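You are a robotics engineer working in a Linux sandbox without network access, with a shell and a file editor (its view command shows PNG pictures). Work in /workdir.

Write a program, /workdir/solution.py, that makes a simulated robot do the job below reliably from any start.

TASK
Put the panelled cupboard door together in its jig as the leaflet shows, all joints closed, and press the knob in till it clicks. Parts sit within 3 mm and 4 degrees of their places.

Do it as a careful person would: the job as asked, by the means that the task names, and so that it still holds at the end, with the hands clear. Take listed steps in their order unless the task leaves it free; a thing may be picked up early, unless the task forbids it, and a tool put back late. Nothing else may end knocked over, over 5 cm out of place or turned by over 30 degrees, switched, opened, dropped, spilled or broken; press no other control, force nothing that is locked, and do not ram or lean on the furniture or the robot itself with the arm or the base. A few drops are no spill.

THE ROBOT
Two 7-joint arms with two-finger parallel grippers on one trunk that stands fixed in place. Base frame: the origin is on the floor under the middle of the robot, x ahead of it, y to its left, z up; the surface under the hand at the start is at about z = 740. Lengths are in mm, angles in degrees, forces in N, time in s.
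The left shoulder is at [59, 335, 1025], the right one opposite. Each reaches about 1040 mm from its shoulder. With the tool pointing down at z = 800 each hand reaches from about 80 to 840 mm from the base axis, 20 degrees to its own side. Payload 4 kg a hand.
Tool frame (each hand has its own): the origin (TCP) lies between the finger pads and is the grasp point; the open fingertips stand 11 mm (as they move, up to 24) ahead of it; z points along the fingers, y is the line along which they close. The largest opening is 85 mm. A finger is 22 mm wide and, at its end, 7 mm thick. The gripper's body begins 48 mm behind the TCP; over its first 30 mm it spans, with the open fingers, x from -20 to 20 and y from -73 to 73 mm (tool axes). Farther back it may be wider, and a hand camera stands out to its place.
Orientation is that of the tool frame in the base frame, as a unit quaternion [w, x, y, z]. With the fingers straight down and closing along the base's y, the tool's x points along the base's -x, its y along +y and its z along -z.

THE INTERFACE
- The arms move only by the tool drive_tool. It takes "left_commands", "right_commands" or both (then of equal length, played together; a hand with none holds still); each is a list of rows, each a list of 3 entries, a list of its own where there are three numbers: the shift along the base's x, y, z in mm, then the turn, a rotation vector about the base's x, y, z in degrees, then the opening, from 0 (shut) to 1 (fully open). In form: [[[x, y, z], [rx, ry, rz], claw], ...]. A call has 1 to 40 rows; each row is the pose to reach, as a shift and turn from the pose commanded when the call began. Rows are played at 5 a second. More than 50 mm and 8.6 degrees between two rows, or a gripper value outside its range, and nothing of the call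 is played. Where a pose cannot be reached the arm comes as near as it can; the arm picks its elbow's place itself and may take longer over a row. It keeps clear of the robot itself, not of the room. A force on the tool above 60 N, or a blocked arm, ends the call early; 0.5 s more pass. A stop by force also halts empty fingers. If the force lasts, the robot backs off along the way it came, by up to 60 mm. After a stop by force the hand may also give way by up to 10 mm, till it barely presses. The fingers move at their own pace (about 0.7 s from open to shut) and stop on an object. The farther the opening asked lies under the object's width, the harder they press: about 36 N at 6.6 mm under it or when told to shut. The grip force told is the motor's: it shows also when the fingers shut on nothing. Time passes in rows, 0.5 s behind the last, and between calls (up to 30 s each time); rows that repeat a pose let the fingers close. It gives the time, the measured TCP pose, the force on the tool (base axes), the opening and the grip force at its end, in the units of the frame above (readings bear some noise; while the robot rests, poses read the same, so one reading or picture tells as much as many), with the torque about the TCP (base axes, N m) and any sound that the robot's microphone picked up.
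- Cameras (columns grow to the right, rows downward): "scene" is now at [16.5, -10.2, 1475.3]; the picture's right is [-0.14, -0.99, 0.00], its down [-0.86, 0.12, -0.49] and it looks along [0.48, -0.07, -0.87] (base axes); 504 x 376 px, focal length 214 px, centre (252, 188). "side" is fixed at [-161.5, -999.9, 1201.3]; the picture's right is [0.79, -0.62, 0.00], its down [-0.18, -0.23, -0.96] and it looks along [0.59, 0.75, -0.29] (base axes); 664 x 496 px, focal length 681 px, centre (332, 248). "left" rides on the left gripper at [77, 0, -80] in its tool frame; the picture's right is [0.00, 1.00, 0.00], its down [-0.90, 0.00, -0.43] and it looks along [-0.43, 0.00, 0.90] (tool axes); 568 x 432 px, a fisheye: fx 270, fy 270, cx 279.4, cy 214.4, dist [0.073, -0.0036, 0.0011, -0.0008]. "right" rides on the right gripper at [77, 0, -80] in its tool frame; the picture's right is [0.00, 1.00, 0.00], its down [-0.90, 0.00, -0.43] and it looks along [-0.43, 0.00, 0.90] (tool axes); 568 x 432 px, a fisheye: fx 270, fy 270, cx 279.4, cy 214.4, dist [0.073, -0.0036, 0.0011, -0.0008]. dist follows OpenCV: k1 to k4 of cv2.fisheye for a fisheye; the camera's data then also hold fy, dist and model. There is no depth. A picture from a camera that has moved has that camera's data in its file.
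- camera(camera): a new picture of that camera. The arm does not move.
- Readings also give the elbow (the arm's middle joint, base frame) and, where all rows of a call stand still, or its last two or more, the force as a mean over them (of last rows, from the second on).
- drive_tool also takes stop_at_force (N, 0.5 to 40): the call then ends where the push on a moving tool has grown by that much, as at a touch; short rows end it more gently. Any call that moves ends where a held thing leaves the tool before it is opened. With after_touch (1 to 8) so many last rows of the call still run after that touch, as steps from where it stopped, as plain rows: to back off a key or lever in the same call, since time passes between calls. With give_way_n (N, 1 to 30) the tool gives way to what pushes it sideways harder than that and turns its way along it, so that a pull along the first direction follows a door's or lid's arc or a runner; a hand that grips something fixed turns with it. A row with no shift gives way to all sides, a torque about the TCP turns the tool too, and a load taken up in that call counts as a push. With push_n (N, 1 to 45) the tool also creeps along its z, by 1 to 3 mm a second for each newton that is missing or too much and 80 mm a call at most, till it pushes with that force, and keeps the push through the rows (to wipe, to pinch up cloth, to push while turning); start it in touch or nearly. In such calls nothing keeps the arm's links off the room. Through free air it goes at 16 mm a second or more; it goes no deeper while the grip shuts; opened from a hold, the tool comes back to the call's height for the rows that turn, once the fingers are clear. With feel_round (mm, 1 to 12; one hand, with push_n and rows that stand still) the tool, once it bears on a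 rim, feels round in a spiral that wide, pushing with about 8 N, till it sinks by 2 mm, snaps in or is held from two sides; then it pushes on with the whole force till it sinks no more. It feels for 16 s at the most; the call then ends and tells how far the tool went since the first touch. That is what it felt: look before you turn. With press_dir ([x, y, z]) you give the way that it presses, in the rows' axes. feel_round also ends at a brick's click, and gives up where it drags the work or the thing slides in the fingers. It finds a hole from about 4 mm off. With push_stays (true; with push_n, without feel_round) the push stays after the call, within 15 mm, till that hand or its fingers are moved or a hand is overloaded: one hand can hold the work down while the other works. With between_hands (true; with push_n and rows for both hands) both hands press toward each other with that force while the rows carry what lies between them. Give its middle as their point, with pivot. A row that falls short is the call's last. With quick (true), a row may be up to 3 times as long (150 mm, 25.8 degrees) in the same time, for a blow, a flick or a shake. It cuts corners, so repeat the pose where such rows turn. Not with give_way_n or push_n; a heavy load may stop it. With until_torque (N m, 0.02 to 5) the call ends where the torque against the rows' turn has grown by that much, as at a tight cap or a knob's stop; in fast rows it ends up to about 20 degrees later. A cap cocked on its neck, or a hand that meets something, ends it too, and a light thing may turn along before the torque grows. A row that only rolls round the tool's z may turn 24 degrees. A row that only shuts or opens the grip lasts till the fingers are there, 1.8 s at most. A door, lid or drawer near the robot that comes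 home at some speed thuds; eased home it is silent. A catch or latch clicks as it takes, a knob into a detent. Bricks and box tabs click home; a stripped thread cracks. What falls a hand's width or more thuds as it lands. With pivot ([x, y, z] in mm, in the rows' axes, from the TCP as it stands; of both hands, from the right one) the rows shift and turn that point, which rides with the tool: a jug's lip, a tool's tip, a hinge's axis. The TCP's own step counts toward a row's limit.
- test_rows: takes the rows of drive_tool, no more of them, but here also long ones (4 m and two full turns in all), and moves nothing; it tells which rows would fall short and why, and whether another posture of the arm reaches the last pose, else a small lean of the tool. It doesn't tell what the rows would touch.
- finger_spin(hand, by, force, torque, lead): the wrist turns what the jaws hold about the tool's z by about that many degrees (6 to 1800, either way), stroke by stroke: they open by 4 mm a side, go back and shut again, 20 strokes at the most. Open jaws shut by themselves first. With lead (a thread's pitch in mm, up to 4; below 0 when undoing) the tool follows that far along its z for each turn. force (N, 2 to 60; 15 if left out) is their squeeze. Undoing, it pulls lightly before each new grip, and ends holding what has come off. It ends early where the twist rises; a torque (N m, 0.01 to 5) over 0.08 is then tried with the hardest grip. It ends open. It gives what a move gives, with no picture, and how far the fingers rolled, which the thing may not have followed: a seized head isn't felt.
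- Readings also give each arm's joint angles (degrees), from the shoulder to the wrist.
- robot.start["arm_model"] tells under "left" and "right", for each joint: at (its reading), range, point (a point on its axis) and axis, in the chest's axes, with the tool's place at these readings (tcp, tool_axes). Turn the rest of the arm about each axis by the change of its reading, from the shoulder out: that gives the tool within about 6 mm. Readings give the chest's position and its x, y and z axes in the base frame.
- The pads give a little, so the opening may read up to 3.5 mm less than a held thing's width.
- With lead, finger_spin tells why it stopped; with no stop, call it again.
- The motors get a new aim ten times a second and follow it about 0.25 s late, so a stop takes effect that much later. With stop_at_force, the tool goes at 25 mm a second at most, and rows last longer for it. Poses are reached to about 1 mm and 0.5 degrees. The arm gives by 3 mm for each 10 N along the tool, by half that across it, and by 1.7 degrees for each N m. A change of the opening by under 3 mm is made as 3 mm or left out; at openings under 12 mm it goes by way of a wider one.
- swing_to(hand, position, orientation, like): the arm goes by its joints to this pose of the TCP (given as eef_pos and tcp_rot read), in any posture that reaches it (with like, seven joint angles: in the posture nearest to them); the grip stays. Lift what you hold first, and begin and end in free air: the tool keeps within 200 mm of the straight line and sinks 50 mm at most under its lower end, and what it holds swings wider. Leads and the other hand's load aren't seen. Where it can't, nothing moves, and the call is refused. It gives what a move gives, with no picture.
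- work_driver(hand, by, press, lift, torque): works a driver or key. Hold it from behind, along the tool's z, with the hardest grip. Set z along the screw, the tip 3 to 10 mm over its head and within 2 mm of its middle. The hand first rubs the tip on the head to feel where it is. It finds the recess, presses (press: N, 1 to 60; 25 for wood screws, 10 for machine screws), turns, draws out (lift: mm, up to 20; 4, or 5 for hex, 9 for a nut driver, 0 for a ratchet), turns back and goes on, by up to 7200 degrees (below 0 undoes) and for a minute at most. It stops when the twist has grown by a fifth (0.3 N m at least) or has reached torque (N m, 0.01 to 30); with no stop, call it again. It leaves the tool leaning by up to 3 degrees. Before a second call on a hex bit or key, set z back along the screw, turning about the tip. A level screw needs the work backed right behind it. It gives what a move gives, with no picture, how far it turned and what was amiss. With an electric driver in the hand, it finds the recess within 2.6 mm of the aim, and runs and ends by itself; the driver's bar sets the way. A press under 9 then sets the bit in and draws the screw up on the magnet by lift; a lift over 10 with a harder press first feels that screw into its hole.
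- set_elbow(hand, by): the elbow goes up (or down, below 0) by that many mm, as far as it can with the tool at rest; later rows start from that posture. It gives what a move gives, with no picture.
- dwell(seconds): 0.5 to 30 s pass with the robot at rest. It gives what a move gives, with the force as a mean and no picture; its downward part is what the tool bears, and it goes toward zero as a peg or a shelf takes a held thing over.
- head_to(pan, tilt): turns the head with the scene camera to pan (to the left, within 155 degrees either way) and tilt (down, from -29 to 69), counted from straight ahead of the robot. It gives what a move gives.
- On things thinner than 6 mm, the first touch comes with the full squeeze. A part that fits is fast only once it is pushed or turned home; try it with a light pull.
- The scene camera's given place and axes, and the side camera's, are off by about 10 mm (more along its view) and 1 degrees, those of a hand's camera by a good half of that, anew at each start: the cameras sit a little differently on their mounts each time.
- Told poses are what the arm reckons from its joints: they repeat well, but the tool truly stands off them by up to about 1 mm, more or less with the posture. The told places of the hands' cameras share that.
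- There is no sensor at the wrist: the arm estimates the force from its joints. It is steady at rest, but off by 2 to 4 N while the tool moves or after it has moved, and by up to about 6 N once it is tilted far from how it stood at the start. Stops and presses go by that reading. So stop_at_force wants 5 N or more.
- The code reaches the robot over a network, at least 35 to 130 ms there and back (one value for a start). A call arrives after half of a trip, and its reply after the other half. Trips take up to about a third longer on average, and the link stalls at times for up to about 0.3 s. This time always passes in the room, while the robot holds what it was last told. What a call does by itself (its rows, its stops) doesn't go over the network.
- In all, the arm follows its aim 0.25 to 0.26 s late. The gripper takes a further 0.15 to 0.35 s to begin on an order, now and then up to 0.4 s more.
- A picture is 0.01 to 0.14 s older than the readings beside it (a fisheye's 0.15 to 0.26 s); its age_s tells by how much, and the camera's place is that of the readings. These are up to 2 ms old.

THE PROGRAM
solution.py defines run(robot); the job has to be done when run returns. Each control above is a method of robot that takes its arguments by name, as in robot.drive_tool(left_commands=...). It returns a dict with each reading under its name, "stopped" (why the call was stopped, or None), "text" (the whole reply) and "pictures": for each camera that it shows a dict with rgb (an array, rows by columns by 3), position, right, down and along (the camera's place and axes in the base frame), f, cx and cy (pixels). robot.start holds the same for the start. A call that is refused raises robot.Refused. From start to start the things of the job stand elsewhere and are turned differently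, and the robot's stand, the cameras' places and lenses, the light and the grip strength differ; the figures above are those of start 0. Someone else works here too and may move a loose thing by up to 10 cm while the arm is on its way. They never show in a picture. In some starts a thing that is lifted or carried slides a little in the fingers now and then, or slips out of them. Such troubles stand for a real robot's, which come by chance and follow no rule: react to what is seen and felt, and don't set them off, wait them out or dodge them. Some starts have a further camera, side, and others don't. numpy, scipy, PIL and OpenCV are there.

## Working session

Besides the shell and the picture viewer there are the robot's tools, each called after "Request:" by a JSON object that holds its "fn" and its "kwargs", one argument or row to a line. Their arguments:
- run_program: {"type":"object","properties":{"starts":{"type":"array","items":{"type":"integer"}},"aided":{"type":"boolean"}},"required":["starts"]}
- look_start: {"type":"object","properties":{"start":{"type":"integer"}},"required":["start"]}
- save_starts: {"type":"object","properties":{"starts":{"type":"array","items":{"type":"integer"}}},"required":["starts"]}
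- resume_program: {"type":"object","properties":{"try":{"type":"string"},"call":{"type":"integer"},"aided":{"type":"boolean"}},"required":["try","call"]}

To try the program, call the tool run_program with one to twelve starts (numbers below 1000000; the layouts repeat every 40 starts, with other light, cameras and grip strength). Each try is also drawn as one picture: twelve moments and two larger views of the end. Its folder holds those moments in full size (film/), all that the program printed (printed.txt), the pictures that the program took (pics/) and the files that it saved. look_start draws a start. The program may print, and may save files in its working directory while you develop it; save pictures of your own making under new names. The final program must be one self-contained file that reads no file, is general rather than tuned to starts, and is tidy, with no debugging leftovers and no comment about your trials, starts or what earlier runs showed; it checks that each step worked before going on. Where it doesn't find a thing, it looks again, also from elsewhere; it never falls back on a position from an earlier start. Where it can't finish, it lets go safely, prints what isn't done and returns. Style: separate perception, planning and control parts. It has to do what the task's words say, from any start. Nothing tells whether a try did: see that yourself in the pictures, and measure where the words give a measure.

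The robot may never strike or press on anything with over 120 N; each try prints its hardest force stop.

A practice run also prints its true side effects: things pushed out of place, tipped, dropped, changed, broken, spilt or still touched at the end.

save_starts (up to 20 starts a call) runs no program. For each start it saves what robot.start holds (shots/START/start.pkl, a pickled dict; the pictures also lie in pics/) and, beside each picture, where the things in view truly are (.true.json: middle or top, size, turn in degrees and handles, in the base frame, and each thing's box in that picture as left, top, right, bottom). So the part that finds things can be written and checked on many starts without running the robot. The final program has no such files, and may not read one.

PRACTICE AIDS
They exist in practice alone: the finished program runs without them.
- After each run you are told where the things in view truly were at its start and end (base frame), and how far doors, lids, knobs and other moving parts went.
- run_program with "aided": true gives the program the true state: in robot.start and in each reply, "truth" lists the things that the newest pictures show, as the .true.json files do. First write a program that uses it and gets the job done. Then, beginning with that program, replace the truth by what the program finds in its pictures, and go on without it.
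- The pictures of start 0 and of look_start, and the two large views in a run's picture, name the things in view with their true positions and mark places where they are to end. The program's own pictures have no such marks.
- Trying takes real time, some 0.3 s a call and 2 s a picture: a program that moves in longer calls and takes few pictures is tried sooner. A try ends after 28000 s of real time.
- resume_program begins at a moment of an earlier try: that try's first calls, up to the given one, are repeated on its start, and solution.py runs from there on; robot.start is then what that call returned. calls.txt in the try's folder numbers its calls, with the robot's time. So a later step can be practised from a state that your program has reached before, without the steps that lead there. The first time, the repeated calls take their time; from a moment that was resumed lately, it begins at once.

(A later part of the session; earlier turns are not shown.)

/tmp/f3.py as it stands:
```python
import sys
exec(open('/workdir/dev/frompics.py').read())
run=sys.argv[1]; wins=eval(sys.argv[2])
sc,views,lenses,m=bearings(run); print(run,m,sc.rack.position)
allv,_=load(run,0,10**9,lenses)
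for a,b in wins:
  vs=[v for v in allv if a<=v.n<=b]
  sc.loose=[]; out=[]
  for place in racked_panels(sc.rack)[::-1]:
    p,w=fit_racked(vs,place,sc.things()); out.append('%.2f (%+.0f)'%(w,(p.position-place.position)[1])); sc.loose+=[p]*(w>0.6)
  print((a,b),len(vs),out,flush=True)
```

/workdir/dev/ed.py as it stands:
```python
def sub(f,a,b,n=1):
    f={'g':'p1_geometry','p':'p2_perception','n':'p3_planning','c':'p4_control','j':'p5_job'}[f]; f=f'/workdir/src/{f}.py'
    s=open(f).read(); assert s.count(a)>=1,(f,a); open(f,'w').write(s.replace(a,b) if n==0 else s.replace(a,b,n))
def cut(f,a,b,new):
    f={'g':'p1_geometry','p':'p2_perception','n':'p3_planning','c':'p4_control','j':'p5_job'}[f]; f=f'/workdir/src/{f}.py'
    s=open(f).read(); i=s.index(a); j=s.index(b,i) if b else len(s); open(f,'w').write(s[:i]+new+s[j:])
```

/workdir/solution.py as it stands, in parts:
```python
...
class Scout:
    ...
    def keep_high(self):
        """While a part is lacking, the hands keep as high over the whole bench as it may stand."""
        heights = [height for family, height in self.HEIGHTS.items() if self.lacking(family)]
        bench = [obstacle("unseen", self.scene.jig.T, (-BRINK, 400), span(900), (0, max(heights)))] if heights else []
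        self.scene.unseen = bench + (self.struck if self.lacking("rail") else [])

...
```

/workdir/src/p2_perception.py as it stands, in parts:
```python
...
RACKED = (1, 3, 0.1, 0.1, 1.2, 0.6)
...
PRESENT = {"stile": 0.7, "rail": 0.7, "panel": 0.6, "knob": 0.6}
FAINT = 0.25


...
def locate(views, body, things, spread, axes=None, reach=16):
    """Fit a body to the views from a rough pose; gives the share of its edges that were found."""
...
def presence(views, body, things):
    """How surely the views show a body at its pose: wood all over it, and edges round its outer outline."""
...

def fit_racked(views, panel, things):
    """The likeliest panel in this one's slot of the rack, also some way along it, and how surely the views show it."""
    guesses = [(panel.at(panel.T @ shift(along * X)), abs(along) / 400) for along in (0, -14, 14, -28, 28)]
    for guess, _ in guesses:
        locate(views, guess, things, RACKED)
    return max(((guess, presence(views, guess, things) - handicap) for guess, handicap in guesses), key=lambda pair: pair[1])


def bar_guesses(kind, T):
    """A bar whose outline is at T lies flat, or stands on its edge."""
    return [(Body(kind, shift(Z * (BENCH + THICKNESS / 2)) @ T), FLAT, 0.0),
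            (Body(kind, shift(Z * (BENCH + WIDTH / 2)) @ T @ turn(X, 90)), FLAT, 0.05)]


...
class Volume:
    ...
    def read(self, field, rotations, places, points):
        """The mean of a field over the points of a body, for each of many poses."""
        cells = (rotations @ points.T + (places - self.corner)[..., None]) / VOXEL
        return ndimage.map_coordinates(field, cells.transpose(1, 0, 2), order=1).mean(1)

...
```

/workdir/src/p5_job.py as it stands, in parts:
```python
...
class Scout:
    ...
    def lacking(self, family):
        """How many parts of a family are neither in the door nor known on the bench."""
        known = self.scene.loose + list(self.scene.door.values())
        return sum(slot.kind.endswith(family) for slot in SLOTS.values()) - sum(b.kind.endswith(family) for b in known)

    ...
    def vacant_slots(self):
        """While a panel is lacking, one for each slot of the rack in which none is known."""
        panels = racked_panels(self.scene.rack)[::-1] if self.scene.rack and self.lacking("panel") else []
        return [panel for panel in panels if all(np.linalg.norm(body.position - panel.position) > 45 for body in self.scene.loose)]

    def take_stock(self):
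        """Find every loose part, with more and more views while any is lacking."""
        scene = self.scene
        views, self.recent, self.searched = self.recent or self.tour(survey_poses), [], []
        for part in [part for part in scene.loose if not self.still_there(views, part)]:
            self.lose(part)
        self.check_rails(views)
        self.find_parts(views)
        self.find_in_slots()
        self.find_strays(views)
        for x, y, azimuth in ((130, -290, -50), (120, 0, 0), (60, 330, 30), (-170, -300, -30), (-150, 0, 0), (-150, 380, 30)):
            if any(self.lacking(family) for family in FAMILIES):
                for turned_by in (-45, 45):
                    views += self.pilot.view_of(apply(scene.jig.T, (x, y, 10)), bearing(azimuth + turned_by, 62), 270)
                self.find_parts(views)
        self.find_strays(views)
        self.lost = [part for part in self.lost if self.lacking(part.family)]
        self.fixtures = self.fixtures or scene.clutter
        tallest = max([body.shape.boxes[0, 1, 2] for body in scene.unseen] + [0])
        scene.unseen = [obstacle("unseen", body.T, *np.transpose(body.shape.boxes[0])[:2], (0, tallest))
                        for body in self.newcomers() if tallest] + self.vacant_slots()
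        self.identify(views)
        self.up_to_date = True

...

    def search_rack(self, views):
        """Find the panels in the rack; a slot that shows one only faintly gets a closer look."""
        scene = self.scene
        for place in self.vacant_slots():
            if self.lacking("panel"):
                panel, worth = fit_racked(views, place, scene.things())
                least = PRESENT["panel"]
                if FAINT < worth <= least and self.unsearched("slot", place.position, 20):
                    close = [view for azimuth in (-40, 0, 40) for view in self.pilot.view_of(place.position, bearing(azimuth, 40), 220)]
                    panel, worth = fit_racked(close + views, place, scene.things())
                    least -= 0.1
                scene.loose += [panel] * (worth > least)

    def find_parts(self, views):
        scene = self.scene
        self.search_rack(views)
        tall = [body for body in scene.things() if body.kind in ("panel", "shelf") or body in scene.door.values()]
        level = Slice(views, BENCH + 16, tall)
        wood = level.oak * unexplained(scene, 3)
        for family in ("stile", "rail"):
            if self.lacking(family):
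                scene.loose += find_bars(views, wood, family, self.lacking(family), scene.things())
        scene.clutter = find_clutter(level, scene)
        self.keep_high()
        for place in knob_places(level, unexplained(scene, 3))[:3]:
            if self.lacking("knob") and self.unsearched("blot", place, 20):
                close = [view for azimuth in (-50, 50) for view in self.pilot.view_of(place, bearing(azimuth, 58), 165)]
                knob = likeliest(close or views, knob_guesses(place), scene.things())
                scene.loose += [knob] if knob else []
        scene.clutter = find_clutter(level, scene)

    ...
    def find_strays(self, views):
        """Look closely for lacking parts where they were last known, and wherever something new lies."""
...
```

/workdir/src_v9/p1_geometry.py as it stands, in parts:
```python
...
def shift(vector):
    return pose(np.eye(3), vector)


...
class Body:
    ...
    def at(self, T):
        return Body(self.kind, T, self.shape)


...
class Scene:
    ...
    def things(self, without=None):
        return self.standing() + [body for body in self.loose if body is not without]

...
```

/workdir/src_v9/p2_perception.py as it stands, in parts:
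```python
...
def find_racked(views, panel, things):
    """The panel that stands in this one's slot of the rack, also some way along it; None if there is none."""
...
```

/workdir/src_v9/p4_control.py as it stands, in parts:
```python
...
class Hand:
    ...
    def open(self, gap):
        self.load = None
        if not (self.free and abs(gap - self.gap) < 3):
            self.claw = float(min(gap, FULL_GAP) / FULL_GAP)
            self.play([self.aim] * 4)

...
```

```bash
cd /workdir; (timeout 500 python /tmp/f3.py 036_start232 "[(0,68),(226,249),(486,508),(546,569),(605,627)]" > /tmp/a.txt 2>&1 &  timeout 500 python /tmp/f3.py 036_start229 "[(0,68),(414,437),(414,639),(645,667),(728,750),(952,974),(1063,1086),(1063,1290),(1382,1404)]" > /tmp/b.txt 2>&1; wait); cat /tmp/a.txt /tmp/b.txt
```

```text
036_start232 0.935624633377541 [ 648.79 -265.82  740.  ]
(0, 68) 16 ['0.86 (+1)', '0.78 (+0)']
(226, 249) 8 ['0.77 (+0)', '0.84 (+0)']
(486, 508) 8 ['0.05 (+0)', '0.18 (+0)']
(546, 569) 8 ['0.06 (-1)', '0.18 (-2)']
(605, 627) 8 ['0.06 (-1)', '0.17 (-1)']
036_start229 0.9089753204067591 [ 649.48 -265.    740.  ]
(0, 68) 17 ['0.86 (+0)', '0.71 (+0)']
(414, 437) 8 ['0.05 (-3)', '0.80 (+0)']
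(414, 639) 34 ['0.03 (-14)', '0.86 (+2)']
(645, 667) 6 ['0.12 (-4)', '0.43 (+13)']
(728, 750) 8 ['0.07 (-10)', '0.84 (+0)']
(952, 974) 8 ['0.06 (-5)', '0.82 (-3)']
(1063, 1086) 8 ['0.09 (-0)', '0.83 (-6)']
(1063, 1290) 38 ['0.14 (-6)', '0.77 (-3)']
(1382, 1404) 8 ['0.05 (+1)', '0.80 (-5)']
```

```bash
cd /workdir; cat > /tmp/e.py <<'E'
exec(open('/workdir/dev/ed.py').read())
cut('j','    def search_rack(self, views):','    def find_parts','''    def search_rack(self, views, least):
        for place in self.vacant_slots():
            panel = self.lacking("panel") and find_racked(views, place, self.scene.things(), least)
            self.scene.loose += [panel] if panel else []

''')
sub('j','        self.search_rack(views)\n','        self.search_rack(views, PRESENT["panel"])\n')
sub('j','''        self.find_strays(views)
        self.lost = [''','''        self.find_strays(views)
        self.search_rack(views, FAINT)
        self.lost = [''')
cut('p','def fit_racked(views, panel, things):','def bar_guesses','''def find_racked(views, panel, things, least):
    """The panel that stands in this one's slot of the rack, also some way along it; None if none shows so surely."""
    guesses = [(panel.at(panel.T @ shift(along * X)), abs(along) / 400) for along in (0, -14, 14, -28, 28)]
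    for guess, _ in guesses:
        locate(views, guess, things, RACKED)
    worth, best = max(((presence(views, guess, things) - handicap, guess) for guess, handicap in guesses), key=lambda pair: pair[0])
    return best if worth > least else None


''')
sub('p','FAINT = 0.25\n','FAINT = 0.35  # in harsh light a pale panel may show no better\n')
E
python /tmp/e.py; python dev/build.py; cat dev/mock.py | head -30; time timeout 550 python dev/mock.py "[0,5]" 2>&1 | tail -8
```

```text
3106 lines
"""Kinematic dry run of planning and control on true layouts (no pictures)."""
import sys, os, pickle, time
os.environ['REPLAY']='1'; os.environ['OMP_NUM_THREADS']='1'; os.environ['OPENBLAS_NUM_THREADS']='1'
exec(compile(open(os.environ.get('SOL','/workdir/solution.py')).read(),'sol','exec'))
exec('\n'.join(l for l in open('/workdir/dev/dbg.py').read().split('\n') if not l.startswith('for _f in')))
class Fake:
    class Refused(Exception): pass
    def __init__(s,n):
        s.start=pickle.load(open(f'/workdir/shots/{n}/start.pkl','rb')); s.r={k:v for k,v in s.start.items() if k!='pictures'}; s.r['clock']=0; s.width={}; s.swings=0
        s.T={h:qpose(s.start,h) for h in ('left','right')}; s.chain={}
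    def reply(s,text=''):
        for h in s.T:
            x,y,z,w=Rotation.from_matrix(s.T[h][:3,:3]).as_quat(); s.r[h+'_eef_pos']=s.T[h][:3,3].tolist(); s.r[h+'_tcp_rot']=[w,x,y,z]
            s.r[h+'_elbow']=s.chain[h].forward(np.array([s.r[h+'_joint angles']]))[1][0]
        return dict(s.r,stopped=None,text=text)
    def follow(s,h,rows):
        q=np.array(s.r[h+'_joint angles']); T0=s.T[h]; T=T0
        for m,r,c in rows:
            T=pose(Rotation.from_rotvec(r,degrees=True).as_matrix()@T0[:3,:3],T0[:3,3]+m)
            if distance(T,T0)[0]<1e-6 and distance(T,T0)[1]<1e-6: continue
            cost,J=strains(1 if h=='left' else -1,T[None]); d=np.abs(J[0]-q).sum(1)+np.where(np.isfinite(cost[0]),0,1e5)
            if d.min()>=1e5: return None,None
            q=J[0,d.argmin()]
        return T,q
    def drive_tool(s,**k):
        for h in s.T:
            rows=k.get(h+'_commands')
            if rows:
                assert 1<=len(rows)<=40
                T,q=s.follow(h,rows)
0 clock 596 swings 96 cpu 25 lays ['knob'] hand 2 noway 4 nopost 0 costs ['2.5', '0.0', '0.5', '0.9', '0.0', '0.1', '2.2', '0.0'] [] 
5 clock 585 swings 93 cpu 21 lays ['knob'] hand 2 noway 4 nopost 0 costs ['2.0', '0.0', '0.5', '0.7', '0.0', '0.1', '2.5', '0.0'] [] 
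real	0m50.148s
user	0m46.290s
sys	0m1.011s
```

```bash
cd /workdir; python - <<'E'
exec(open('/workdir/dev/ed.py').read())
sub('j','''            self.scene.loose += [panel] if panel else []

''','''            self.scene.loose += [panel] if panel else []
        self.keep_high()

''')
E
python dev/build.py; python -m pyflakes solution.py 2>/dev/null | head; rm -rf src_v10; cp -r src src_v10
```

```text
3107 lines
```

Request:
{"fn": "run_program", "kwargs": {
  "starts": [214,229,232]
}}

```text
start 214: the program ran to its end; ended at 1216 s after 729 calls; force stops 0; side effects: none; picture: runs/037_start214/film.png
truly, at the start (base frame, mm): plain oak stile middle [641.0, 339.0, 750.0], turned -5.0 degrees; drilled oak stile middle [680.0, 253.0, 750.0], turned -5.0 degrees; oak end rail middle [528.0, -63.0, 750.0], turned -70.0 degrees; oak end rail middle [843.0, -285.0, 750.0], turned -175.0 degrees; oak double grooved rail middle [516.0, -196.0, 750.0], turned -73.0 degrees; raised ash panel middle [663.0, -265.0, 808.0], turned -90.0 degrees; raised ash panel middle [733.0, -265.0, 808.0], turned -90.0 degrees; turned walnut knob middle [735.0, -27.0, 751.0], turned 168.0 degrees; yellow duster middle [623.0, -447.0, 765.0], its own corners [[500.0, -504.0, 761.0], [452.0, -439.0, 761.0], [748.0, -387.0, 774.0], [795.0, -459.0, 761.0]], 37% lying open; polished walnut board middle [623.0, -447.0, 750.0], turned -90.0 degrees
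truly, at the end (base frame, mm): plain oak stile middle [668.0, 10.0, 770.0], turned -90.0 degrees; drilled oak stile middle [668.0, 10.0, 916.0], turned 90.0 degrees; oak end rail middle [668.0, -122.0, 843.0], turned 90.0 degrees; oak end rail middle [668.0, 141.0, 843.0], turned -90.0 degrees; oak double grooved rail middle [668.0, 10.0, 843.0], turned -90.0 degrees; raised ash panel middle [668.0, 75.0, 842.0], turned -90.0 degrees; raised ash panel middle [668.0, -56.0, 842.0], turned -90.0 degrees; turned walnut knob middle [649.0, 76.0, 919.0], turned -90.0 degrees; yellow duster middle [623.0, -447.0, 765.0], its own corners [[500.0, -504.0, 761.0], [452.0, -439.0, 761.0], [748.0, -387.0, 774.0], [795.0, -459.0, 761.0]], 37% lying open; polished walnut board middle [623.0, -447.0, 750.0], turned -90.0 degrees
The door is together and its knob is in.

start 229: the program ran to its end; ended at 894 s after 550 calls; force stops 0; side effects: none; picture: runs/037_start229/film.png
truly, at the start (base frame, mm): plain oak stile middle [605.0, 324.0, 750.0], turned -175.0 degrees; drilled oak stile middle [554.0, 221.0, 750.0], turned 7.0 degrees; oak end rail middle [447.0, -115.0, 750.0], turned -138.0 degrees; oak end rail middle [450.0, -299.0, 750.0], turned 110.0 degrees; oak double grooved rail middle [480.0, -216.0, 750.0], turned -91.0 degrees; raised ash panel middle [613.0, -265.0, 808.0], turned -90.0 degrees; raised ash panel middle [683.0, -265.0, 808.0], turned -90.0 degrees; turned walnut knob middle [692.0, 84.0, 751.0], turned 54.0 degrees; yellow duster middle [573.0, -447.0, 765.0], its own corners [[450.0, -504.0, 761.0], [402.0, -438.0, 761.0], [698.0, -387.0, 774.0], [745.0, -459.0, 761.0]], 37% lying open; polished walnut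 board middle [573.0, -447.0, 750.0], turned -90.0 degrees
truly, at the end (base frame, mm): plain oak stile middle [618.0, 10.0, 770.0], turned -90.0 degrees; drilled oak stile middle [618.0, 10.0, 916.0], turned 90.0 degrees; oak end rail middle [619.0, 142.0, 843.0], turned -90.0 degrees; oak end rail middle [618.0, -123.0, 843.0], turned 89.0 degrees; oak double grooved rail middle [618.0, 10.0, 843.0], turned -90.0 degrees; raised ash panel middle [618.0, 76.0, 842.0], turned -90.0 degrees; raised ash panel middle [618.0, -57.0, 842.0], turned -90.0 degrees; turned walnut knob middle [599.0, 76.0, 919.0], turned 90.0 degrees; yellow duster middle [573.0, -447.0, 765.0], its own corners [[450.0, -504.0, 761.0], [402.0, -438.0, 761.0], [698.0, -387.0, 774.0], [745.0, -459.0, 761.0]], 37% lying open; polished walnut board middle [573.0, -447.0, 750.0], turned -90.0 degrees
The door is together and its knob is in.

start 232: the program ran to its end; ended at 959 s after 597 calls; force stops 0; side effects: none; picture: runs/037_start232/film.png
truly, at the start (base frame, mm): plain oak stile middle [606.0, 304.0, 750.0], turned 2.0 degrees; drilled oak stile middle [754.0, -93.0, 750.0], turned 93.0 degrees; oak end rail middle [468.0, -150.0, 750.0], turned -85.0 degrees; oak end rail middle [428.0, 47.0, 750.0], turned 100.0 degrees; oak double grooved rail middle [474.0, -270.0, 750.0], turned -10.0 degrees; raised ash panel middle [613.0, -265.0, 808.0], turned -90.0 degrees; raised ash panel middle [683.0, -265.0, 808.0], turned -90.0 degrees; turned walnut knob middle [459.0, 207.0, 751.0], turned -121.0 degrees; yellow duster middle [573.0, -447.0, 765.0], its own corners [[450.0, -504.0, 761.0], [402.0, -438.0, 761.0], [698.0, -387.0, 774.0], [745.0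, -459.0, 761.0]], 37% lying open; polished walnut board middle [573.0, -447.0, 750.0], turned -90.0 degrees; leaflet middle [937.0, 40.0, 953.0], turned -90.0 degrees
truly, at the end (base frame, mm): plain oak stile middle [618.0, 10.0, 770.0], turned -90.0 degrees; drilled oak stile middle [619.0, 9.0, 916.0], turned 90.0 degrees; oak end rail middle [619.0, -122.0, 843.0], turned 90.0 degrees; oak end rail middle [619.0, 141.0, 843.0], turned -90.0 degrees; oak double grooved rail middle [619.0, 9.0, 843.0], turned -90.0 degrees; raised ash panel middle [619.0, 75.0, 842.0], turned -90.0 degrees; raised ash panel middle [619.0, -56.0, 842.0], turned -90.0 degrees; turned walnut knob middle [600.0, 75.0, 919.0], turned -90.0 degrees; yellow duster middle [573.0, -447.0, 765.0], its own corners [[450.0, -504.0, 761.0], [402.0, -438.0, 761.0], [698.0, -387.0, 774.0], [745.0, -459.0, 761.0]], 37% lying open; polished walnut board middle [573.0, -447.0, 750.0], turned -90.0 degrees
Looking again, since the end rail slipped out of the right hand.
The door is together and its knob is in.
```

```bash
cd /workdir; for r in 214 229 232; do echo == $r; grep -E "INSTALL|TROUBLE|PUSH|LAY|SHOVE|STRAY|short|HANDOVER" runs/037_start$r/log.txt | cut -c1-90 | awk '{printf "%s | ", $0} END{print ""}' | sed 's/  */ /g' | cut -c1-1800; done; grep "presence panel" runs/037_start214/log.txt | cut -c1-80 | tail -12
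```

```text
== 214
[ 91] STRAY rail [ 624. -445.] None | [123] STRAY rail [ 514.95 -194.82] (array([ 515.82, -196.23, 749.02]), array([ 0. , 0.0 | [148] STRAY panel [ 626. -445.] None | [181] STRAY panel [ 485. -444.] None | [236] INSTALL bottom stile 2.4 | [246] HANDOVER [518.34 0. 910. ] [-0.5 -0.87 0. ] [-36.55 0. 17.99] [ 4.59 12 | [284] short -0.17 | [285] short -0.17 | [304] LAY end rail [478.34 55.56 750. ] [-0.87 -0.5 0. ] | [331] LAY knob [478.34 180.56 754. ] [-0.49 -0.84 -0.24] | [342] INSTALL left rail 0.0 | [376] short -0.55 | [377] short -0.65 | [382] INSTALL right rail 0.1 | [419] short -0.51 | [420] short -0.71 | [435] LAY middle rail [478.34 5.56 750. ] [-0.87 -0.5 0. ] | [448] INSTALL middle rail 0.0 | [480] short -0.38 | [481] short -0.58 | [486] INSTALL right panel 0.1 | [524] short 1.92 | [525] short 1.72 | [530] INSTALL left panel 0.8 | [565] short -0.61 | [566] short -0.71 | [571] INSTALL top stile 2.7 | [587] HANDOVER [518.34 0. 910. ] [0.5 0.87 0. ] [72. 0. 15.62] [ -4.59 -12.62 | [626] short 0.70 | [627] short 0.50 | [632] INSTALL knob 0.0 | [689] short 9.68 | [690] short 7.88 | [691] short 6.18 | [692] short 4.38 | [692] short 4.38 | 
== 229
[102] INSTALL bottom stile 2.0 | [112] HANDOVER [468.49 0. 910. ] [-0.87 -0.5 0. ] [-36.55 0. 17.99] [ 4.59 12 | [147] short -0.22 | [148] short -0.22 | [170] LAY knob [478.49 4.92 754. ] [ 0.84 -0.49 -0.24] | [180] INSTALL middle rail 0.2 | [215] short -0.31 | [216] short -0.31 | [221] INSTALL right rail 0.6 | [253] short -0.39 | [254] short -0.49 | [259] INSTALL left rail 0.8 | [294] short -0.84 | [295] short -0.84 | [300] INSTALL right panel 0.0 | [337] short -0.56 | [338] short -0.56 | [343] INSTALL left panel 0.1 | [378] short -0.18 | [379] short -0.28 | [384] INSTALL top stile 2.7 | [400] HANDOVER [468.5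 0. 970. ] [1. 0. 0.] [-72. 0. 15.62] [ 0. -10.32 0. | [443] short 1.42 | [444] short 1.32 | [449] INSTALL knob 0.0 | [508] short 9.77 | [509] short 7.77 | [510] short 5.77 | [510] short 5.77 | 
== 232
[ 98] INSTALL bottom stile 2.5 | [109] HANDOVER [469.05 0. 910. ] [-0.5 -0.87 0. ] [-36.55 0. 17.99] [ 4.59 12 | [145] short 0.17 | [146] short 0.17 | [151] INSTALL middle rail 0.0 | [193] short -0.79 | [194] short -0.99 | [199] INSTALL left rail 0.5 | [236] short -0.40 | [237] short -0.60 | [242] INSTALL right rail 0.6 | [257] TROUBLE the end rail slipped out of the right hand (last fit 1.00 132) | [297] INSTALL right rail 0.4 | [332] short -0.43 | [333] short -0.63 | [338] INSTALL right panel 0.0 | [370] short -0.33 | [371] short -0.33 | [376] INSTALL left panel 0.1 | [411] short -0.01 | [412] short -0.11 | [417] INSTALL top stile 2.4 | [431] HANDOVER [469.05 0. 910. ] [-0.5 0.87 0. ] [-36.55 0. 17.99] [ 4.59 - | [471] short 0.38 | [472] short 0.48 | [493] LAY knob [454.05 4.32 754. ] [ 0.97 0. -0.24] | [508] INSTALL knob 0.0 | [558] short 9.07 | [559] short 7.37 | [560] short 5.57 | [560] short 5.57 | 
[148]     presence panel [ 700. -485.  783.] 0.39
[181]     presence panel [ 513. -459.  783.] 0.44
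[181]     presence panel [ 596. -459.  783.] 0.36
[181]     presence panel [ 587. -459.  783.] 0.36
[181]     presence panel [ 513. -459.  783.] 0.43
[181]     presence panel [ 585. -446.  772.] 0.36
[181]     presence panel [ 590. -486.  784.] 0.37
[198]     presence panel [ 663. -265.  808.] 0.62
[198]     presence panel [ 665. -247.  808.] 0.37
[198]     presence panel [ 665. -276.  809.] 0.50
[198]     presence panel [ 665. -246.  808.] 0.36
[198]     presence panel [ 665. -291.  808.] 0.34
```

```bash
cd /workdir; python dev/build.py final; cp solution.py final_v10.py; python -m py_compile solution.py && echo ok; grep -n "dlog\|pickle\|open(\"\|open('\|truth\|import " solution.py; sed -n 1,32p solution.py; grep -n "#" solution.py | grep -v "^[0-9]*:# [=-]" | cut -c1-170; awk 'length>135' solution.py | wc -l
```

```text
3027 lines
ok
6:import itertools
7:from collections import Counter
8:from contextlib import suppress
9:from functools import lru_cache
11:import cv2
12:import numpy as np
13:from scipy import ndimage
14:from scipy.spatial import ConvexHull
15:from scipy.spatial.transform import Rotation
"""Assemble the panelled cupboard door in its jig and press the knob in.

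Sections: geometry and models, perception, planning, control, the job.
Lengths are in mm, angles in degrees, forces in N.  Poses are 4 x 4 matrices.
"""
import itertools
from collections import Counter
from contextlib import suppress
from functools import lru_cache

import cv2
import numpy as np
from scipy import ndimage
from scipy.spatial import ConvexHull
from scipy.spatial.transform import Rotation

# =============================================================================
# Geometry and models
# =============================================================================

X, Y, Z = np.eye(3)


class Trouble(Exception):
    """A step did not work out."""


def unit(v):
    v = np.asarray(v, float)
    return v / (np.linalg.norm(v, axis=-1, keepdims=True) + 1e-12)


18:# Geometry and models
214:# Stiles and rails have x along their length, y across it toward the groove, z through their
215:# thickness.  A panel has x across, y upward.  The knob has x from its head toward its pin.
226:EASED = 0.15  # the bars' arrises are eased, so that their outlines look this much smaller
302:BRINK = 277.0  # how far the bench's front edge lies before the middle of the jig
360:# Perception
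448:PALE = 0.4  # the warmth of ash in full light
797:FAINT = 0.35  # in harsh light a pale panel may show no better
1096:# Planning
1106:BENT_WRIST = 14.0  # a swing cannot end with the wrist straighter than this
1254:LEVERS = np.array([11.0, 12.0, 8.0, 9.0, 5.0, 6.0, 2.5])  # about how far a degree of each joint moves a load
1961:# Control
2076:    # ---- Moves ----
2163:    # ---- Fingers ----
2296:# The job
2305:    HEIGHTS = {"stile": 60, "rail": 60, "panel": 130}  # how high a fallen part may stand
2897:            except (Trouble, ValueError) as trouble:  # a fit that degenerates raises the latter
3019:    except Exception as trouble:  # whatever went wrong, the hands are still to be cleared
1
```

Request:
{"fn": "run_program", "kwargs": {
  "starts": [241,244,247,250,253,256,259,262,265,268,271,274]
}}

```text
start 241: the program ran to its end; ended at 947 s after 602 calls; force stops 0; side effects: none; picture: runs/038_start241/film.png
truly, at the start (base frame, mm): plain oak stile middle [538.0, 342.0, 750.0], turned -7.0 degrees; drilled oak stile middle [630.0, 222.0, 750.0], turned 7.0 degrees; oak end rail middle [508.0, -170.0, 750.0], turned 86.0 degrees; oak end rail middle [380.0, -195.0, 750.0], turned 178.0 degrees; oak double grooved rail middle [457.0, -48.0, 750.0], turned 9.0 degrees; raised ash panel middle [613.0, -265.0, 808.0], turned -90.0 degrees; raised ash panel middle [683.0, -265.0, 808.0], turned -90.0 degrees; turned walnut knob middle [566.0, 140.0, 758.0], turned -119.0 degrees; yellow duster middle [573.0, -447.0, 765.0], its own corners [[450.0, -504.0, 761.0], [402.0, -438.0, 761.0], [698.0, -387.0, 774.0], [745.0, -459.0, 761.0]], 37% lying open; polished walnut board middle [573.0, -447.0, 750.0], turned -90.0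 degrees
truly, at the end (base frame, mm): plain oak stile middle [618.0, 10.0, 770.0], turned -90.0 degrees; drilled oak stile middle [619.0, 10.0, 916.0], turned 90.0 degrees; oak end rail middle [618.0, 142.0, 843.0], turned -90.0 degrees; oak end rail middle [619.0, -122.0, 843.0], turned 90.0 degrees; oak double grooved rail middle [618.0, 10.0, 843.0], turned 90.0 degrees; raised ash panel middle [618.0, 75.0, 842.0], turned -90.0 degrees; raised ash panel middle [618.0, -57.0, 842.0], turned -90.0 degrees; turned walnut knob middle [599.0, 76.0, 919.0], turned -90.0 degrees; yellow duster middle [573.0, -447.0, 765.0], its own corners [[450.0, -504.0, 761.0], [402.0, -438.0, 761.0], [698.0, -387.0, 774.0], [745.0, -459.0, 761.0]], 37% lying open; polished walnut board middle [573.0, -447.0, 750.0], turned -90.0 degrees
Looking again, since the fingers did not get hold of the middle rail.
The door is together and its knob is in.

start 244: the program ran to its end; ended at 1020 s after 655 calls; force stops 0; side effects: none; picture: runs/038_start244/film.png
truly, at the start (base frame, mm): plain oak stile middle [695.0, 339.0, 750.0], turned -7.0 degrees; drilled oak stile middle [734.0, 242.0, 750.0], turned -3.0 degrees; oak end rail middle [546.0, 35.0, 750.0], turned 131.0 degrees; oak end rail middle [581.0, -296.0, 750.0], turned -82.0 degrees; oak double grooved rail middle [569.0, -148.0, 750.0], turned 36.0 degrees; raised ash panel middle [713.0, -265.0, 808.0], turned -90.0 degrees; raised ash panel middle [783.0, -265.0, 808.0], turned -90.0 degrees; turned walnut knob middle [525.0, 250.0, 751.0], turned 171.0 degrees
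truly, at the end (base frame, mm): plain oak stile middle [718.0, 9.0, 770.0], turned -90.0 degrees; drilled oak stile middle [718.0, 9.0, 916.0], turned 90.0 degrees; oak end rail middle [719.0, 141.0, 843.0], turned -90.0 degrees; oak end rail middle [718.0, -123.0, 843.0], turned 89.0 degrees; oak double grooved rail middle [718.0, 9.0, 843.0], turned 90.0 degrees; raised ash panel middle [718.0, -57.0, 842.0], turned -91.0 degrees; raised ash panel middle [718.0, 74.0, 842.0], turned -90.0 degrees; turned walnut knob middle [699.0, 75.0, 919.0], turned -90.0 degrees; yellow duster middle [673.0, -447.0, 765.0], its own corners [[550.0, -504.0, 761.0], [502.0, -439.0, 761.0], [798.0, -387.0, 774.0], [845.0, -459.0, 761.0]], 37% lying open; polished walnut board middle [673.0, -447.0, 750.0], turned -90.0 degrees
The door is together and its knob is in.

start 247: the program ran to its end; ended at 1073 s after 629 calls; force stops 0; side effects: none; picture: runs/038_start247/film.png
truly, at the start (base frame, mm): plain oak stile middle [612.0, 334.0, 750.0], turned 159.0 degrees; drilled oak stile middle [582.0, 184.0, 750.0], turned 178.0 degrees; oak end rail middle [773.0, -62.0, 750.0], turned -11.0 degrees; oak end rail middle [541.0, -302.0, 750.0], turned -178.0 degrees; oak double grooved rail middle [446.0, -123.0, 750.0], turned 55.0 degrees; raised ash panel middle [613.0, -315.0, 808.0], turned -90.0 degrees; raised ash panel middle [683.0, -315.0, 808.0], turned -90.0 degrees; turned walnut knob middle [551.0, 55.0, 751.0], turned 71.0 degrees; yellow duster middle [573.0, -497.0, 765.0], its own corners [[450.0, -554.0, 761.0], [402.0, -488.0, 761.0], [698.0, -437.0, 774.0], [745.0, -509.0, 761.0]], 37% lying open; polished walnut board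 middle [573.0, -497.0, 750.0], turned -90.0 degrees
truly, at the end (base frame, mm): plain oak stile middle [618.0, -40.0, 770.0], turned 90.0 degrees; drilled oak stile middle [619.0, -40.0, 916.0], turned 90.0 degrees; oak end rail middle [618.0, 92.0, 843.0], turned -90.0 degrees; oak end rail middle [618.0, -172.0, 843.0], turned 90.0 degrees; oak double grooved rail middle [618.0, -40.0, 843.0], turned 90.0 degrees; raised ash panel middle [618.0, 26.0, 842.0], turned 90.0 degrees; raised ash panel middle [618.0, -106.0, 842.0], turned -90.0 degrees; turned walnut knob middle [599.0, 26.0, 919.0], turned -90.0 degrees; yellow duster middle [573.0, -497.0, 765.0], its own corners [[450.0, -554.0, 761.0], [402.0, -488.0, 761.0], [698.0, -437.0, 774.0], [745.0, -509.0, 761.0]], 37% lying open; polished walnut board middle [573.0, -497.0, 750.0], turned -90.0 degrees
Looking again, since the end rail slipped out of the left hand.
The door is together and its knob is in.

start 250: the program ran to its end; ended at 1318 s after 866 calls; force stops 0; side effects: none; picture: runs/038_start250/film.png
truly, at the start (base frame, mm): plain oak stile middle [500.0, 260.0, 750.0], turned 22.0 degrees; drilled oak stile middle [558.0, 137.0, 750.0], turned -6.0 degrees; oak end rail middle [460.0, -178.0, 750.0], turned 118.0 degrees; oak end rail middle [524.0, -338.0, 750.0], turned 3.0 degrees; oak double grooved rail middle [779.0, -101.0, 750.0], turned 1.0 degrees; raised ash panel middle [613.0, -365.0, 808.0], turned -90.0 degrees; raised ash panel middle [683.0, -365.0, 808.0], turned -90.0 degrees; turned walnut knob middle [492.0, -58.0, 751.0], turned 149.0 degrees; yellow duster middle [573.0, -547.0, 765.0], its own corners [[450.0, -604.0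, 761.0], [402.0, -538.0, 761.0], [698.0, -487.0, 774.0], [745.0, -559.0, 761.0]], 37% lying open; polished walnut board middle [573.0, -547.0, 750.0], turned -90.0 degrees
truly, at the end (base frame, mm): plain oak stile middle [618.0, -90.0, 770.0], turned 90.0 degrees; drilled oak stile middle [618.0, -90.0, 916.0], turned 90.0 degrees; oak end rail middle [618.0, 43.0, 843.0], turned -89.0 degrees; oak end rail middle [618.0, -222.0, 843.0], turned 90.0 degrees; oak double grooved rail middle [618.0, -90.0, 843.0], turned -90.0 degrees; raised ash panel middle [618.0, -24.0, 842.0], turned -89.0 degrees; raised ash panel middle [618.0, -156.0, 842.0], turned -90.0 degrees; turned walnut knob middle [599.0, -24.0, 919.0], turned -90.0 degrees; yellow duster middle [573.0, -547.0, 765.0], its own corners [[450.0, -604.0, 761.0], [402.0, -538.0, 761.0], [698.0, -487.0, 774.0], [745.0, -559.0, 761.0]], 37% lying open; polished walnut board middle [573.0, -547.0, 750.0], turned -90.0 degrees
Looking again, since the plain stile slipped out of the left hand.
Looking again, since the knob slipped out of the right hand.
Looking again, since the knob slipped out of the right hand.
The door is together and its knob is in.

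start 253: the program ran to its end; ended at 1188 s after 726 calls; force stops 0; side effects: none; picture: runs/038_start253/film.png
truly, at the start (base frame, mm): plain oak stile middle [650.0, 293.0, 750.0], turned 178.0 degrees; drilled oak stile middle [808.0, 174.0, 750.0], turned 169.0 degrees; oak end rail middle [570.0, -207.0, 750.0], turned 95.0 degrees; oak end rail middle [573.0, -335.0, 750.0], turned -87.0 degrees; oak double grooved rail middle [554.0, -267.0, 750.0], turned -88.0 degrees; raised ash panel middle [713.0, -315.0, 808.0], turned -90.0 degrees; raised ash panel middle [783.0, -315.0, 808.0], turned -90.0 degrees; turned walnut knob middle [624.0, -93.0, 751.0], turned -115.0 degrees; yellow duster middle [673.0, -497.0, 765.0], its own corners [[550.0, -554.0, 761.0], [502.0, -488.0, 761.0], [798.0, -437.0, 774.0], [845.0, -509.0, 761.0]], 37% lying open; polished walnut board middle [673.0, -497.0, 750.0], turned -90.0 degrees
truly, at the end (base frame, mm): plain oak stile middle [718.0, -40.0, 770.0], turned 90.0 degrees; drilled oak stile middle [719.0, -40.0, 916.0], turned 90.0 degrees; oak end rail middle [718.0, 92.0, 843.0], turned -90.0 degrees; oak end rail middle [719.0, -172.0, 843.0], turned 90.0 degrees; oak double grooved rail middle [718.0, -40.0, 843.0], turned 90.0 degrees; raised ash panel middle [718.0, 26.0, 842.0], turned -90.0 degrees; raised ash panel middle [718.0, -106.0, 842.0], turned -90.0 degrees; turned walnut knob middle [699.0, 26.0, 919.0], turned -90.0 degrees; yellow duster middle [673.0, -497.0, 765.0], its own corners [[550.0, -554.0, 761.0], [502.0, -488.0, 761.0], [798.0, -437.0, 774.0], [845.0, -509.0, 761.0]], 37% lying open; polished walnut board middle [673.0, -497.0, 750.0], turned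 -90.0 degrees
Looking again, since the fingers did not get hold of the end rail.
Looking again, since the drilled stile slipped out of the left hand.
Looking again, since the knob slipped out of the left hand.
The door is together and its knob is in.

start 256: the program ran to its end; ended at 1140 s after 776 calls; force stops 0; side effects: none; picture: runs/038_start256/film.png
truly, at the start (base frame, mm): plain oak stile middle [680.0, 386.0, 750.0], turned -176.0 degrees; drilled oak stile middle [752.0, 232.0, 750.0], turned 168.0 degrees; oak end rail middle [580.0, -103.0, 750.0], turned -95.0 degrees; oak end rail middle [567.0, -308.0, 750.0], turned -79.0 degrees; oak double grooved rail middle [588.0, -205.0, 750.0], turned -82.0 degrees; raised ash panel middle [713.0, -265.0, 808.0], turned -90.0 degrees; raised ash panel middle [783.0, -265.0, 808.0], turned -90.0 degrees; turned walnut knob middle [536.0, 32.0, 751.0], turned 153.0 degrees
truly, at the end (base frame, mm): plain oak stile middle [718.0, 9.0, 770.0], turned 90.0 degrees; drilled oak stile middle [718.0, 9.0, 916.0], turned 90.0 degrees; oak end rail middle [718.0, -123.0, 843.0], turned 90.0 degrees; oak end rail middle [719.0, 141.0, 843.0], turned -90.0 degrees; oak double grooved rail middle [718.0, 9.0, 843.0], turned 90.0 degrees; raised ash panel middle [718.0, -57.0, 842.0], turned -90.0 degrees; raised ash panel middle [718.0, 75.0, 842.0], turned -90.0 degrees; turned walnut knob middle [699.0, 75.0, 919.0], turned -90.0 degrees; yellow duster middle [673.0, -447.0, 765.0], its own corners [[550.0, -504.0, 761.0], [502.0, -439.0, 761.0], [798.0, -387.0, 774.0], [845.0, -459.0, 761.0]], 37% lying open; polished walnut board middle [673.0, -447.0, 750.0], turned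 -90.0 degrees
Looking again, since the end rail slipped out of the right hand.
The door is together and its knob is in.

start 259: the program ran to its end; ended at 1059 s after 657 calls; force stops 0; side effects: none; picture: runs/038_start259/film.png
truly, at the start (base frame, mm): plain oak stile middle [704.0, 387.0, 750.0], turned 5.0 degrees; drilled oak stile middle [627.0, 273.0, 750.0], turned 9.0 degrees; oak end rail middle [456.0, -98.0, 750.0], turned 49.0 degrees; oak end rail middle [451.0, -292.0, 750.0], turned -108.0 degrees; oak double grooved rail middle [763.0, -97.0, 750.0], turned -33.0 degrees; raised ash panel middle [613.0, -265.0, 808.0], turned -90.0 degrees; raised ash panel middle [683.0, -265.0, 808.0], turned -90.0 degrees; turned walnut knob middle [421.0, 53.0, 751.0], turned -54.0 degrees; yellow duster middle [573.0, -447.0, 765.0], its own corners [[450.0, -504.0, 761.0], [402.0, -438.0, 761.0], [698.0, -387.0, 774.0], [745.0, -459.0, 761.0]], 37% lying open; polished walnut board middle [573.0, -447.0, 750.0], turned -90.0 degrees; leaflet middle [932.0, 63.0, 953.0], turned -90.0 degrees
truly, at the end (base frame, mm): plain oak stile middle [618.0, 11.0, 770.0], turned -90.0 degrees; drilled oak stile middle [618.0, 10.0, 916.0], turned 90.0 degrees; oak end rail middle [617.0, -121.0, 843.0], turned 89.0 degrees; oak end rail middle [619.0, 143.0, 843.0], turned -90.0 degrees; oak double grooved rail middle [618.0, 11.0, 843.0], turned 90.0 degrees; raised ash panel middle [618.0, 76.0, 842.0], turned -91.0 degrees; raised ash panel middle [618.0, -54.0, 842.0], turned -91.0 degrees; turned walnut knob middle [599.0, 77.0, 919.0], turned -90.0 degrees; yellow duster middle [573.0, -447.0, 765.0], its own corners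 [[450.0, -504.0, 761.0], [402.0, -438.0, 761.0], [698.0, -387.0, 774.0], [745.0, -459.0, 761.0]], 37% lying open; polished walnut board middle [573.0, -447.0, 750.0], turned -90.0 degrees
Looking again, since the panel slipped out of the right hand.
The door is together and its knob is in.

start 262: the program ran to its end; ended at 947 s after 582 calls; force stops 0; side effects: none; picture: runs/038_start262/film.png
truly, at the start (base frame, mm): plain oak stile middle [697.0, 390.0, 750.0], turned 172.0 degrees; drilled oak stile middle [585.0, 271.0, 750.0], turned 2.0 degrees; oak end rail middle [586.0, 24.0, 750.0], turned 13.0 degrees; oak end rail middle [530.0, -264.0, 750.0], turned -99.0 degrees; oak double grooved rail middle [516.0, -105.0, 750.0], turned -75.0 degrees; raised ash panel middle [663.0, -215.0, 808.0], turned -90.0 degrees; raised ash panel middle [733.0, -215.0, 808.0], turned -90.0 degrees; turned walnut knob middle [735.0, 187.0, 751.0], turned -147.0 degrees; yellow duster middle [623.0, -397.0, 765.0], its own corners [[500.0, -454.0, 761.0], [452.0, -388.0, 761.0], [748.0, -337.0, 774.0], [795.0, -409.0, 761.0]], 37% lying open
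truly, at the end (base frame, mm): plain oak stile middle [668.0, 60.0, 770.0], turned -90.0 degrees; drilled oak stile middle [668.0, 60.0, 916.0], turned 90.0 degrees; oak end rail middle [668.0, 192.0, 843.0], turned -90.0 degrees; oak end rail middle [668.0, -72.0, 843.0], turned 90.0 degrees; oak double grooved rail middle [668.0, 60.0, 843.0], turned 90.0 degrees; raised ash panel middle [668.0, 127.0, 842.0], turned -90.0 degrees; raised ash panel middle [668.0, -7.0, 842.0], turned -90.0 degrees; turned walnut knob middle [649.0, 126.0, 919.0], turned -90.0 degrees; yellow duster middle [623.0, -397.0, 765.0], its own corners [[500.0, -454.0, 761.0], [452.0, -388.0, 761.0], [748.0, -337.0, 774.0], [795.0, -409.0, 761.0]], 37% lying open; polished walnut board middle [623.0, -397.0, 750.0], turned -90.0 degrees
Looking again, since the plain stile slipped out of the left hand.
The door is together and its knob is in.

start 265: the program ran to its end; ended at 912 s after 567 calls; force stops 0; side effects: none; picture: runs/038_start265/film.png
truly, at the start (base frame, mm): plain oak stile middle [671.0, 195.0, 750.0], turned 14.0 degrees; drilled oak stile middle [830.0, -103.0, 750.0], turned -91.0 degrees; oak end rail middle [569.0, -93.0, 750.0], turned -145.0 degrees; oak end rail middle [544.0, -421.0, 750.0], turned 85.0 degrees; oak double grooved rail middle [562.0, -346.0, 750.0], turned -99.0 degrees; raised ash panel middle [713.0, -365.0, 808.0], turned -90.0 degrees; raised ash panel middle [783.0, -365.0, 808.0], turned -90.0 degrees; turned walnut knob middle [602.0, -247.0, 751.0], turned -119.0 degrees; yellow duster middle [673.0, -547.0, 765.0], its own corners [[550.0, -604.0, 761.0], [502.0, -538.0, 761.0], [798.0, -487.0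, 774.0], [845.0, -559.0, 761.0]], 37% lying open; polished walnut board middle [673.0, -547.0, 750.0], turned -90.0 degrees
truly, at the end (base frame, mm): plain oak stile middle [718.0, -89.0, 770.0], turned -90.0 degrees; drilled oak stile middle [718.0, -89.0, 916.0], turned 90.0 degrees; oak end rail middle [718.0, -221.0, 843.0], turned 90.0 degrees; oak end rail middle [718.0, 43.0, 843.0], turned -89.0 degrees; oak double grooved rail middle [718.0, -89.0, 843.0], turned 90.0 degrees; raised ash panel middle [718.0, -23.0, 842.0], turned -90.0 degrees; raised ash panel middle [718.0, -155.0, 842.0], turned 90.0 degrees; turned walnut knob middle [699.0, -23.0, 919.0], turned -90.0 degrees; yellow duster middle [673.0, -547.0, 765.0], its own corners [[550.0, -604.0, 761.0], [502.0, -538.0, 761.0], [798.0, -487.0, 774.0], [845.0, -559.0, 761.0]], 37% lying open; polished walnut board middle [673.0, -547.0, 750.0], turned -90.0 degrees
The door is together and its knob is in.

start 268: the program ran to its end; ended at 914 s after 581 calls; force stops 0; side effects: none; picture: runs/038_start268/film.png
truly, at the start (base frame, mm): plain oak stile middle [497.0, 347.0, 750.0], turned -173.0 degrees; drilled oak stile middle [595.0, 240.0, 750.0], turned 9.0 degrees; oak end rail middle [379.0, -17.0, 750.0], turned 135.0 degrees; oak end rail middle [395.0, -236.0, 750.0], turned 94.0 degrees; oak double grooved rail middle [752.0, -108.0, 750.0], turned -20.0 degrees; raised ash panel middle [563.0, -265.0, 808.0], turned -90.0 degrees; raised ash panel middle [633.0, -265.0, 808.0], turned -90.0 degrees; turned walnut knob middle [640.0, 51.0, 751.0], turned -13.0 degrees; yellow duster middle [523.0, -447.0, 765.0], its own corners [[400.0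, -504.0, 761.0], [352.0, -438.0, 761.0], [648.0, -387.0, 774.0], [695.0, -459.0, 761.0]], 37% lying open; polished walnut board middle [523.0, -447.0, 750.0], turned -90.0 degrees
truly, at the end (base frame, mm): plain oak stile middle [568.0, 10.0, 770.0], turned -90.0 degrees; drilled oak stile middle [568.0, 10.0, 916.0], turned 90.0 degrees; oak end rail middle [568.0, 142.0, 843.0], turned -90.0 degrees; oak end rail middle [569.0, -122.0, 843.0], turned 90.0 degrees; oak double grooved rail middle [568.0, 10.0, 843.0], turned 90.0 degrees; raised ash panel middle [568.0, 77.0, 842.0], turned -90.0 degrees; raised ash panel middle [568.0, -56.0, 842.0], turned -90.0 degrees; turned walnut knob middle [549.0, 76.0, 919.0], turned -90.0 degrees; yellow duster middle [523.0, -447.0, 765.0], its own corners [[400.0, -504.0, 761.0], [352.0, -438.0, 761.0], [648.0, -387.0, 774.0], [695.0, -459.0, 761.0]], 37% lying open; polished walnut board middle [523.0, -447.0, 750.0], turned -90.0 degrees
The door is together and its knob is in.

start 271: the program ran to its end; ended at 880 s after 554 calls; force stops 0; side effects: none; picture: runs/038_start271/film.png
truly, at the start (base frame, mm): plain oak stile middle [478.0, 279.0, 750.0], turned -179.0 degrees; drilled oak stile middle [515.0, 189.0, 750.0], turned -13.0 degrees; oak end rail middle [464.0, -218.0, 750.0], turned -115.0 degrees; oak end rail middle [436.0, -355.0, 750.0], turned 84.0 degrees; oak double grooved rail middle [476.0, -71.0, 750.0], turned 1.0 degrees; raised ash panel middle [563.0, -315.0, 808.0], turned -90.0 degrees; raised ash panel middle [633.0, -315.0, 808.0], turned -90.0 degrees; turned walnut knob middle [726.0, -74.0, 751.0], turned 3.0 degrees; yellow duster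 middle [523.0, -497.0, 765.0], its own corners [[400.0, -554.0, 761.0], [352.0, -488.0, 761.0], [648.0, -437.0, 774.0], [695.0, -509.0, 761.0]], 37% lying open; polished walnut board middle [523.0, -497.0, 750.0], turned -90.0 degrees
truly, at the end (base frame, mm): plain oak stile middle [568.0, -40.0, 770.0], turned -90.0 degrees; drilled oak stile middle [569.0, -40.0, 916.0], turned 90.0 degrees; oak end rail middle [569.0, -172.0, 843.0], turned 90.0 degrees; oak end rail middle [568.0, 92.0, 843.0], turned -89.0 degrees; oak double grooved rail middle [568.0, -40.0, 843.0], turned 90.0 degrees; raised ash panel middle [568.0, 26.0, 842.0], turned -90.0 degrees; raised ash panel middle [568.0, -107.0, 842.0], turned -90.0 degrees; turned walnut knob middle [549.0, 26.0, 919.0], turned -90.0 degrees; yellow duster middle [523.0, -497.0, 765.0], its own corners [[400.0, -554.0, 761.0], [352.0, -488.0, 761.0], [648.0, -437.0, 774.0], [695.0, -509.0, 761.0]], 37% lying open; polished walnut board middle [523.0, -497.0, 750.0], turned -90.0 degrees
The door is together and its knob is in.

start 274: the program ran to its end; ended at 897 s after 565 calls; force stops 0; side effects: none; picture: runs/038_start274/film.png
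truly, at the start (base frame, mm): plain oak stile middle [491.0, 368.0, 750.0], turned -3.0 degrees; drilled oak stile middle [543.0, 288.0, 750.0], turned 3.0 degrees; oak end rail middle [727.0, -14.0, 750.0], turned 20.0 degrees; oak end rail middle [441.0, -206.0, 750.0], turned -20.0 degrees; oak double grooved rail middle [419.0, -22.0, 750.0], turned 150.0 degrees; raised ash panel middle [563.0, -215.0, 808.0], turned -90.0 degrees; raised ash panel middle [633.0, -215.0, 808.0], turned -90.0 degrees; turned walnut knob middle [467.0, 142.0, 751.0], turned 41.0 degrees; yellow duster middle [523.0, -397.0, 765.0], its own corners [[400.0, -454.0, 761.0], [352.0, -389.0, 761.0], [648.0, -337.0, 774.0], [695.0, -409.0, 761.0]], 37% lying open; polished walnut board middle [523.0, -397.0, 750.0], turned -90.0 degrees; leaflet middle [883.0, 91.0, 953.0], turned -89.0 degrees
truly, at the end (base frame, mm): plain oak stile middle [568.0, 60.0, 770.0], turned 90.0 degrees; drilled oak stile middle [568.0, 59.0, 916.0], turned 90.0 degrees; oak end rail middle [569.0, 191.0, 843.0], turned -90.0 degrees; oak end rail middle [568.0, -73.0, 843.0], turned 90.0 degrees; oak double grooved rail middle [568.0, 59.0, 843.0], turned 90.0 degrees; raised ash panel middle [568.0, 125.0, 842.0], turned -90.0 degrees; raised ash panel middle [568.0, -6.0, 842.0], turned -91.0 degrees; turned walnut knob middle [549.0, 125.0, 919.0], turned -90.0 degrees; yellow duster middle [523.0, -397.0, 765.0], its own corners [[400.0, -454.0, 761.0], [352.0, -389.0, 761.0], [648.0, -337.0, 774.0], [695.0, -409.0, 761.0]], 37% lying open; polished walnut board middle [523.0, -397.0, 750.0], turned -90.0 degrees
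Looking again, since the end rail slipped out of the right hand.
The door is together and its knob is in.
```

```bash
cd /workdir; cmp solution.py final_v10.py && echo same
```

```text
same
```

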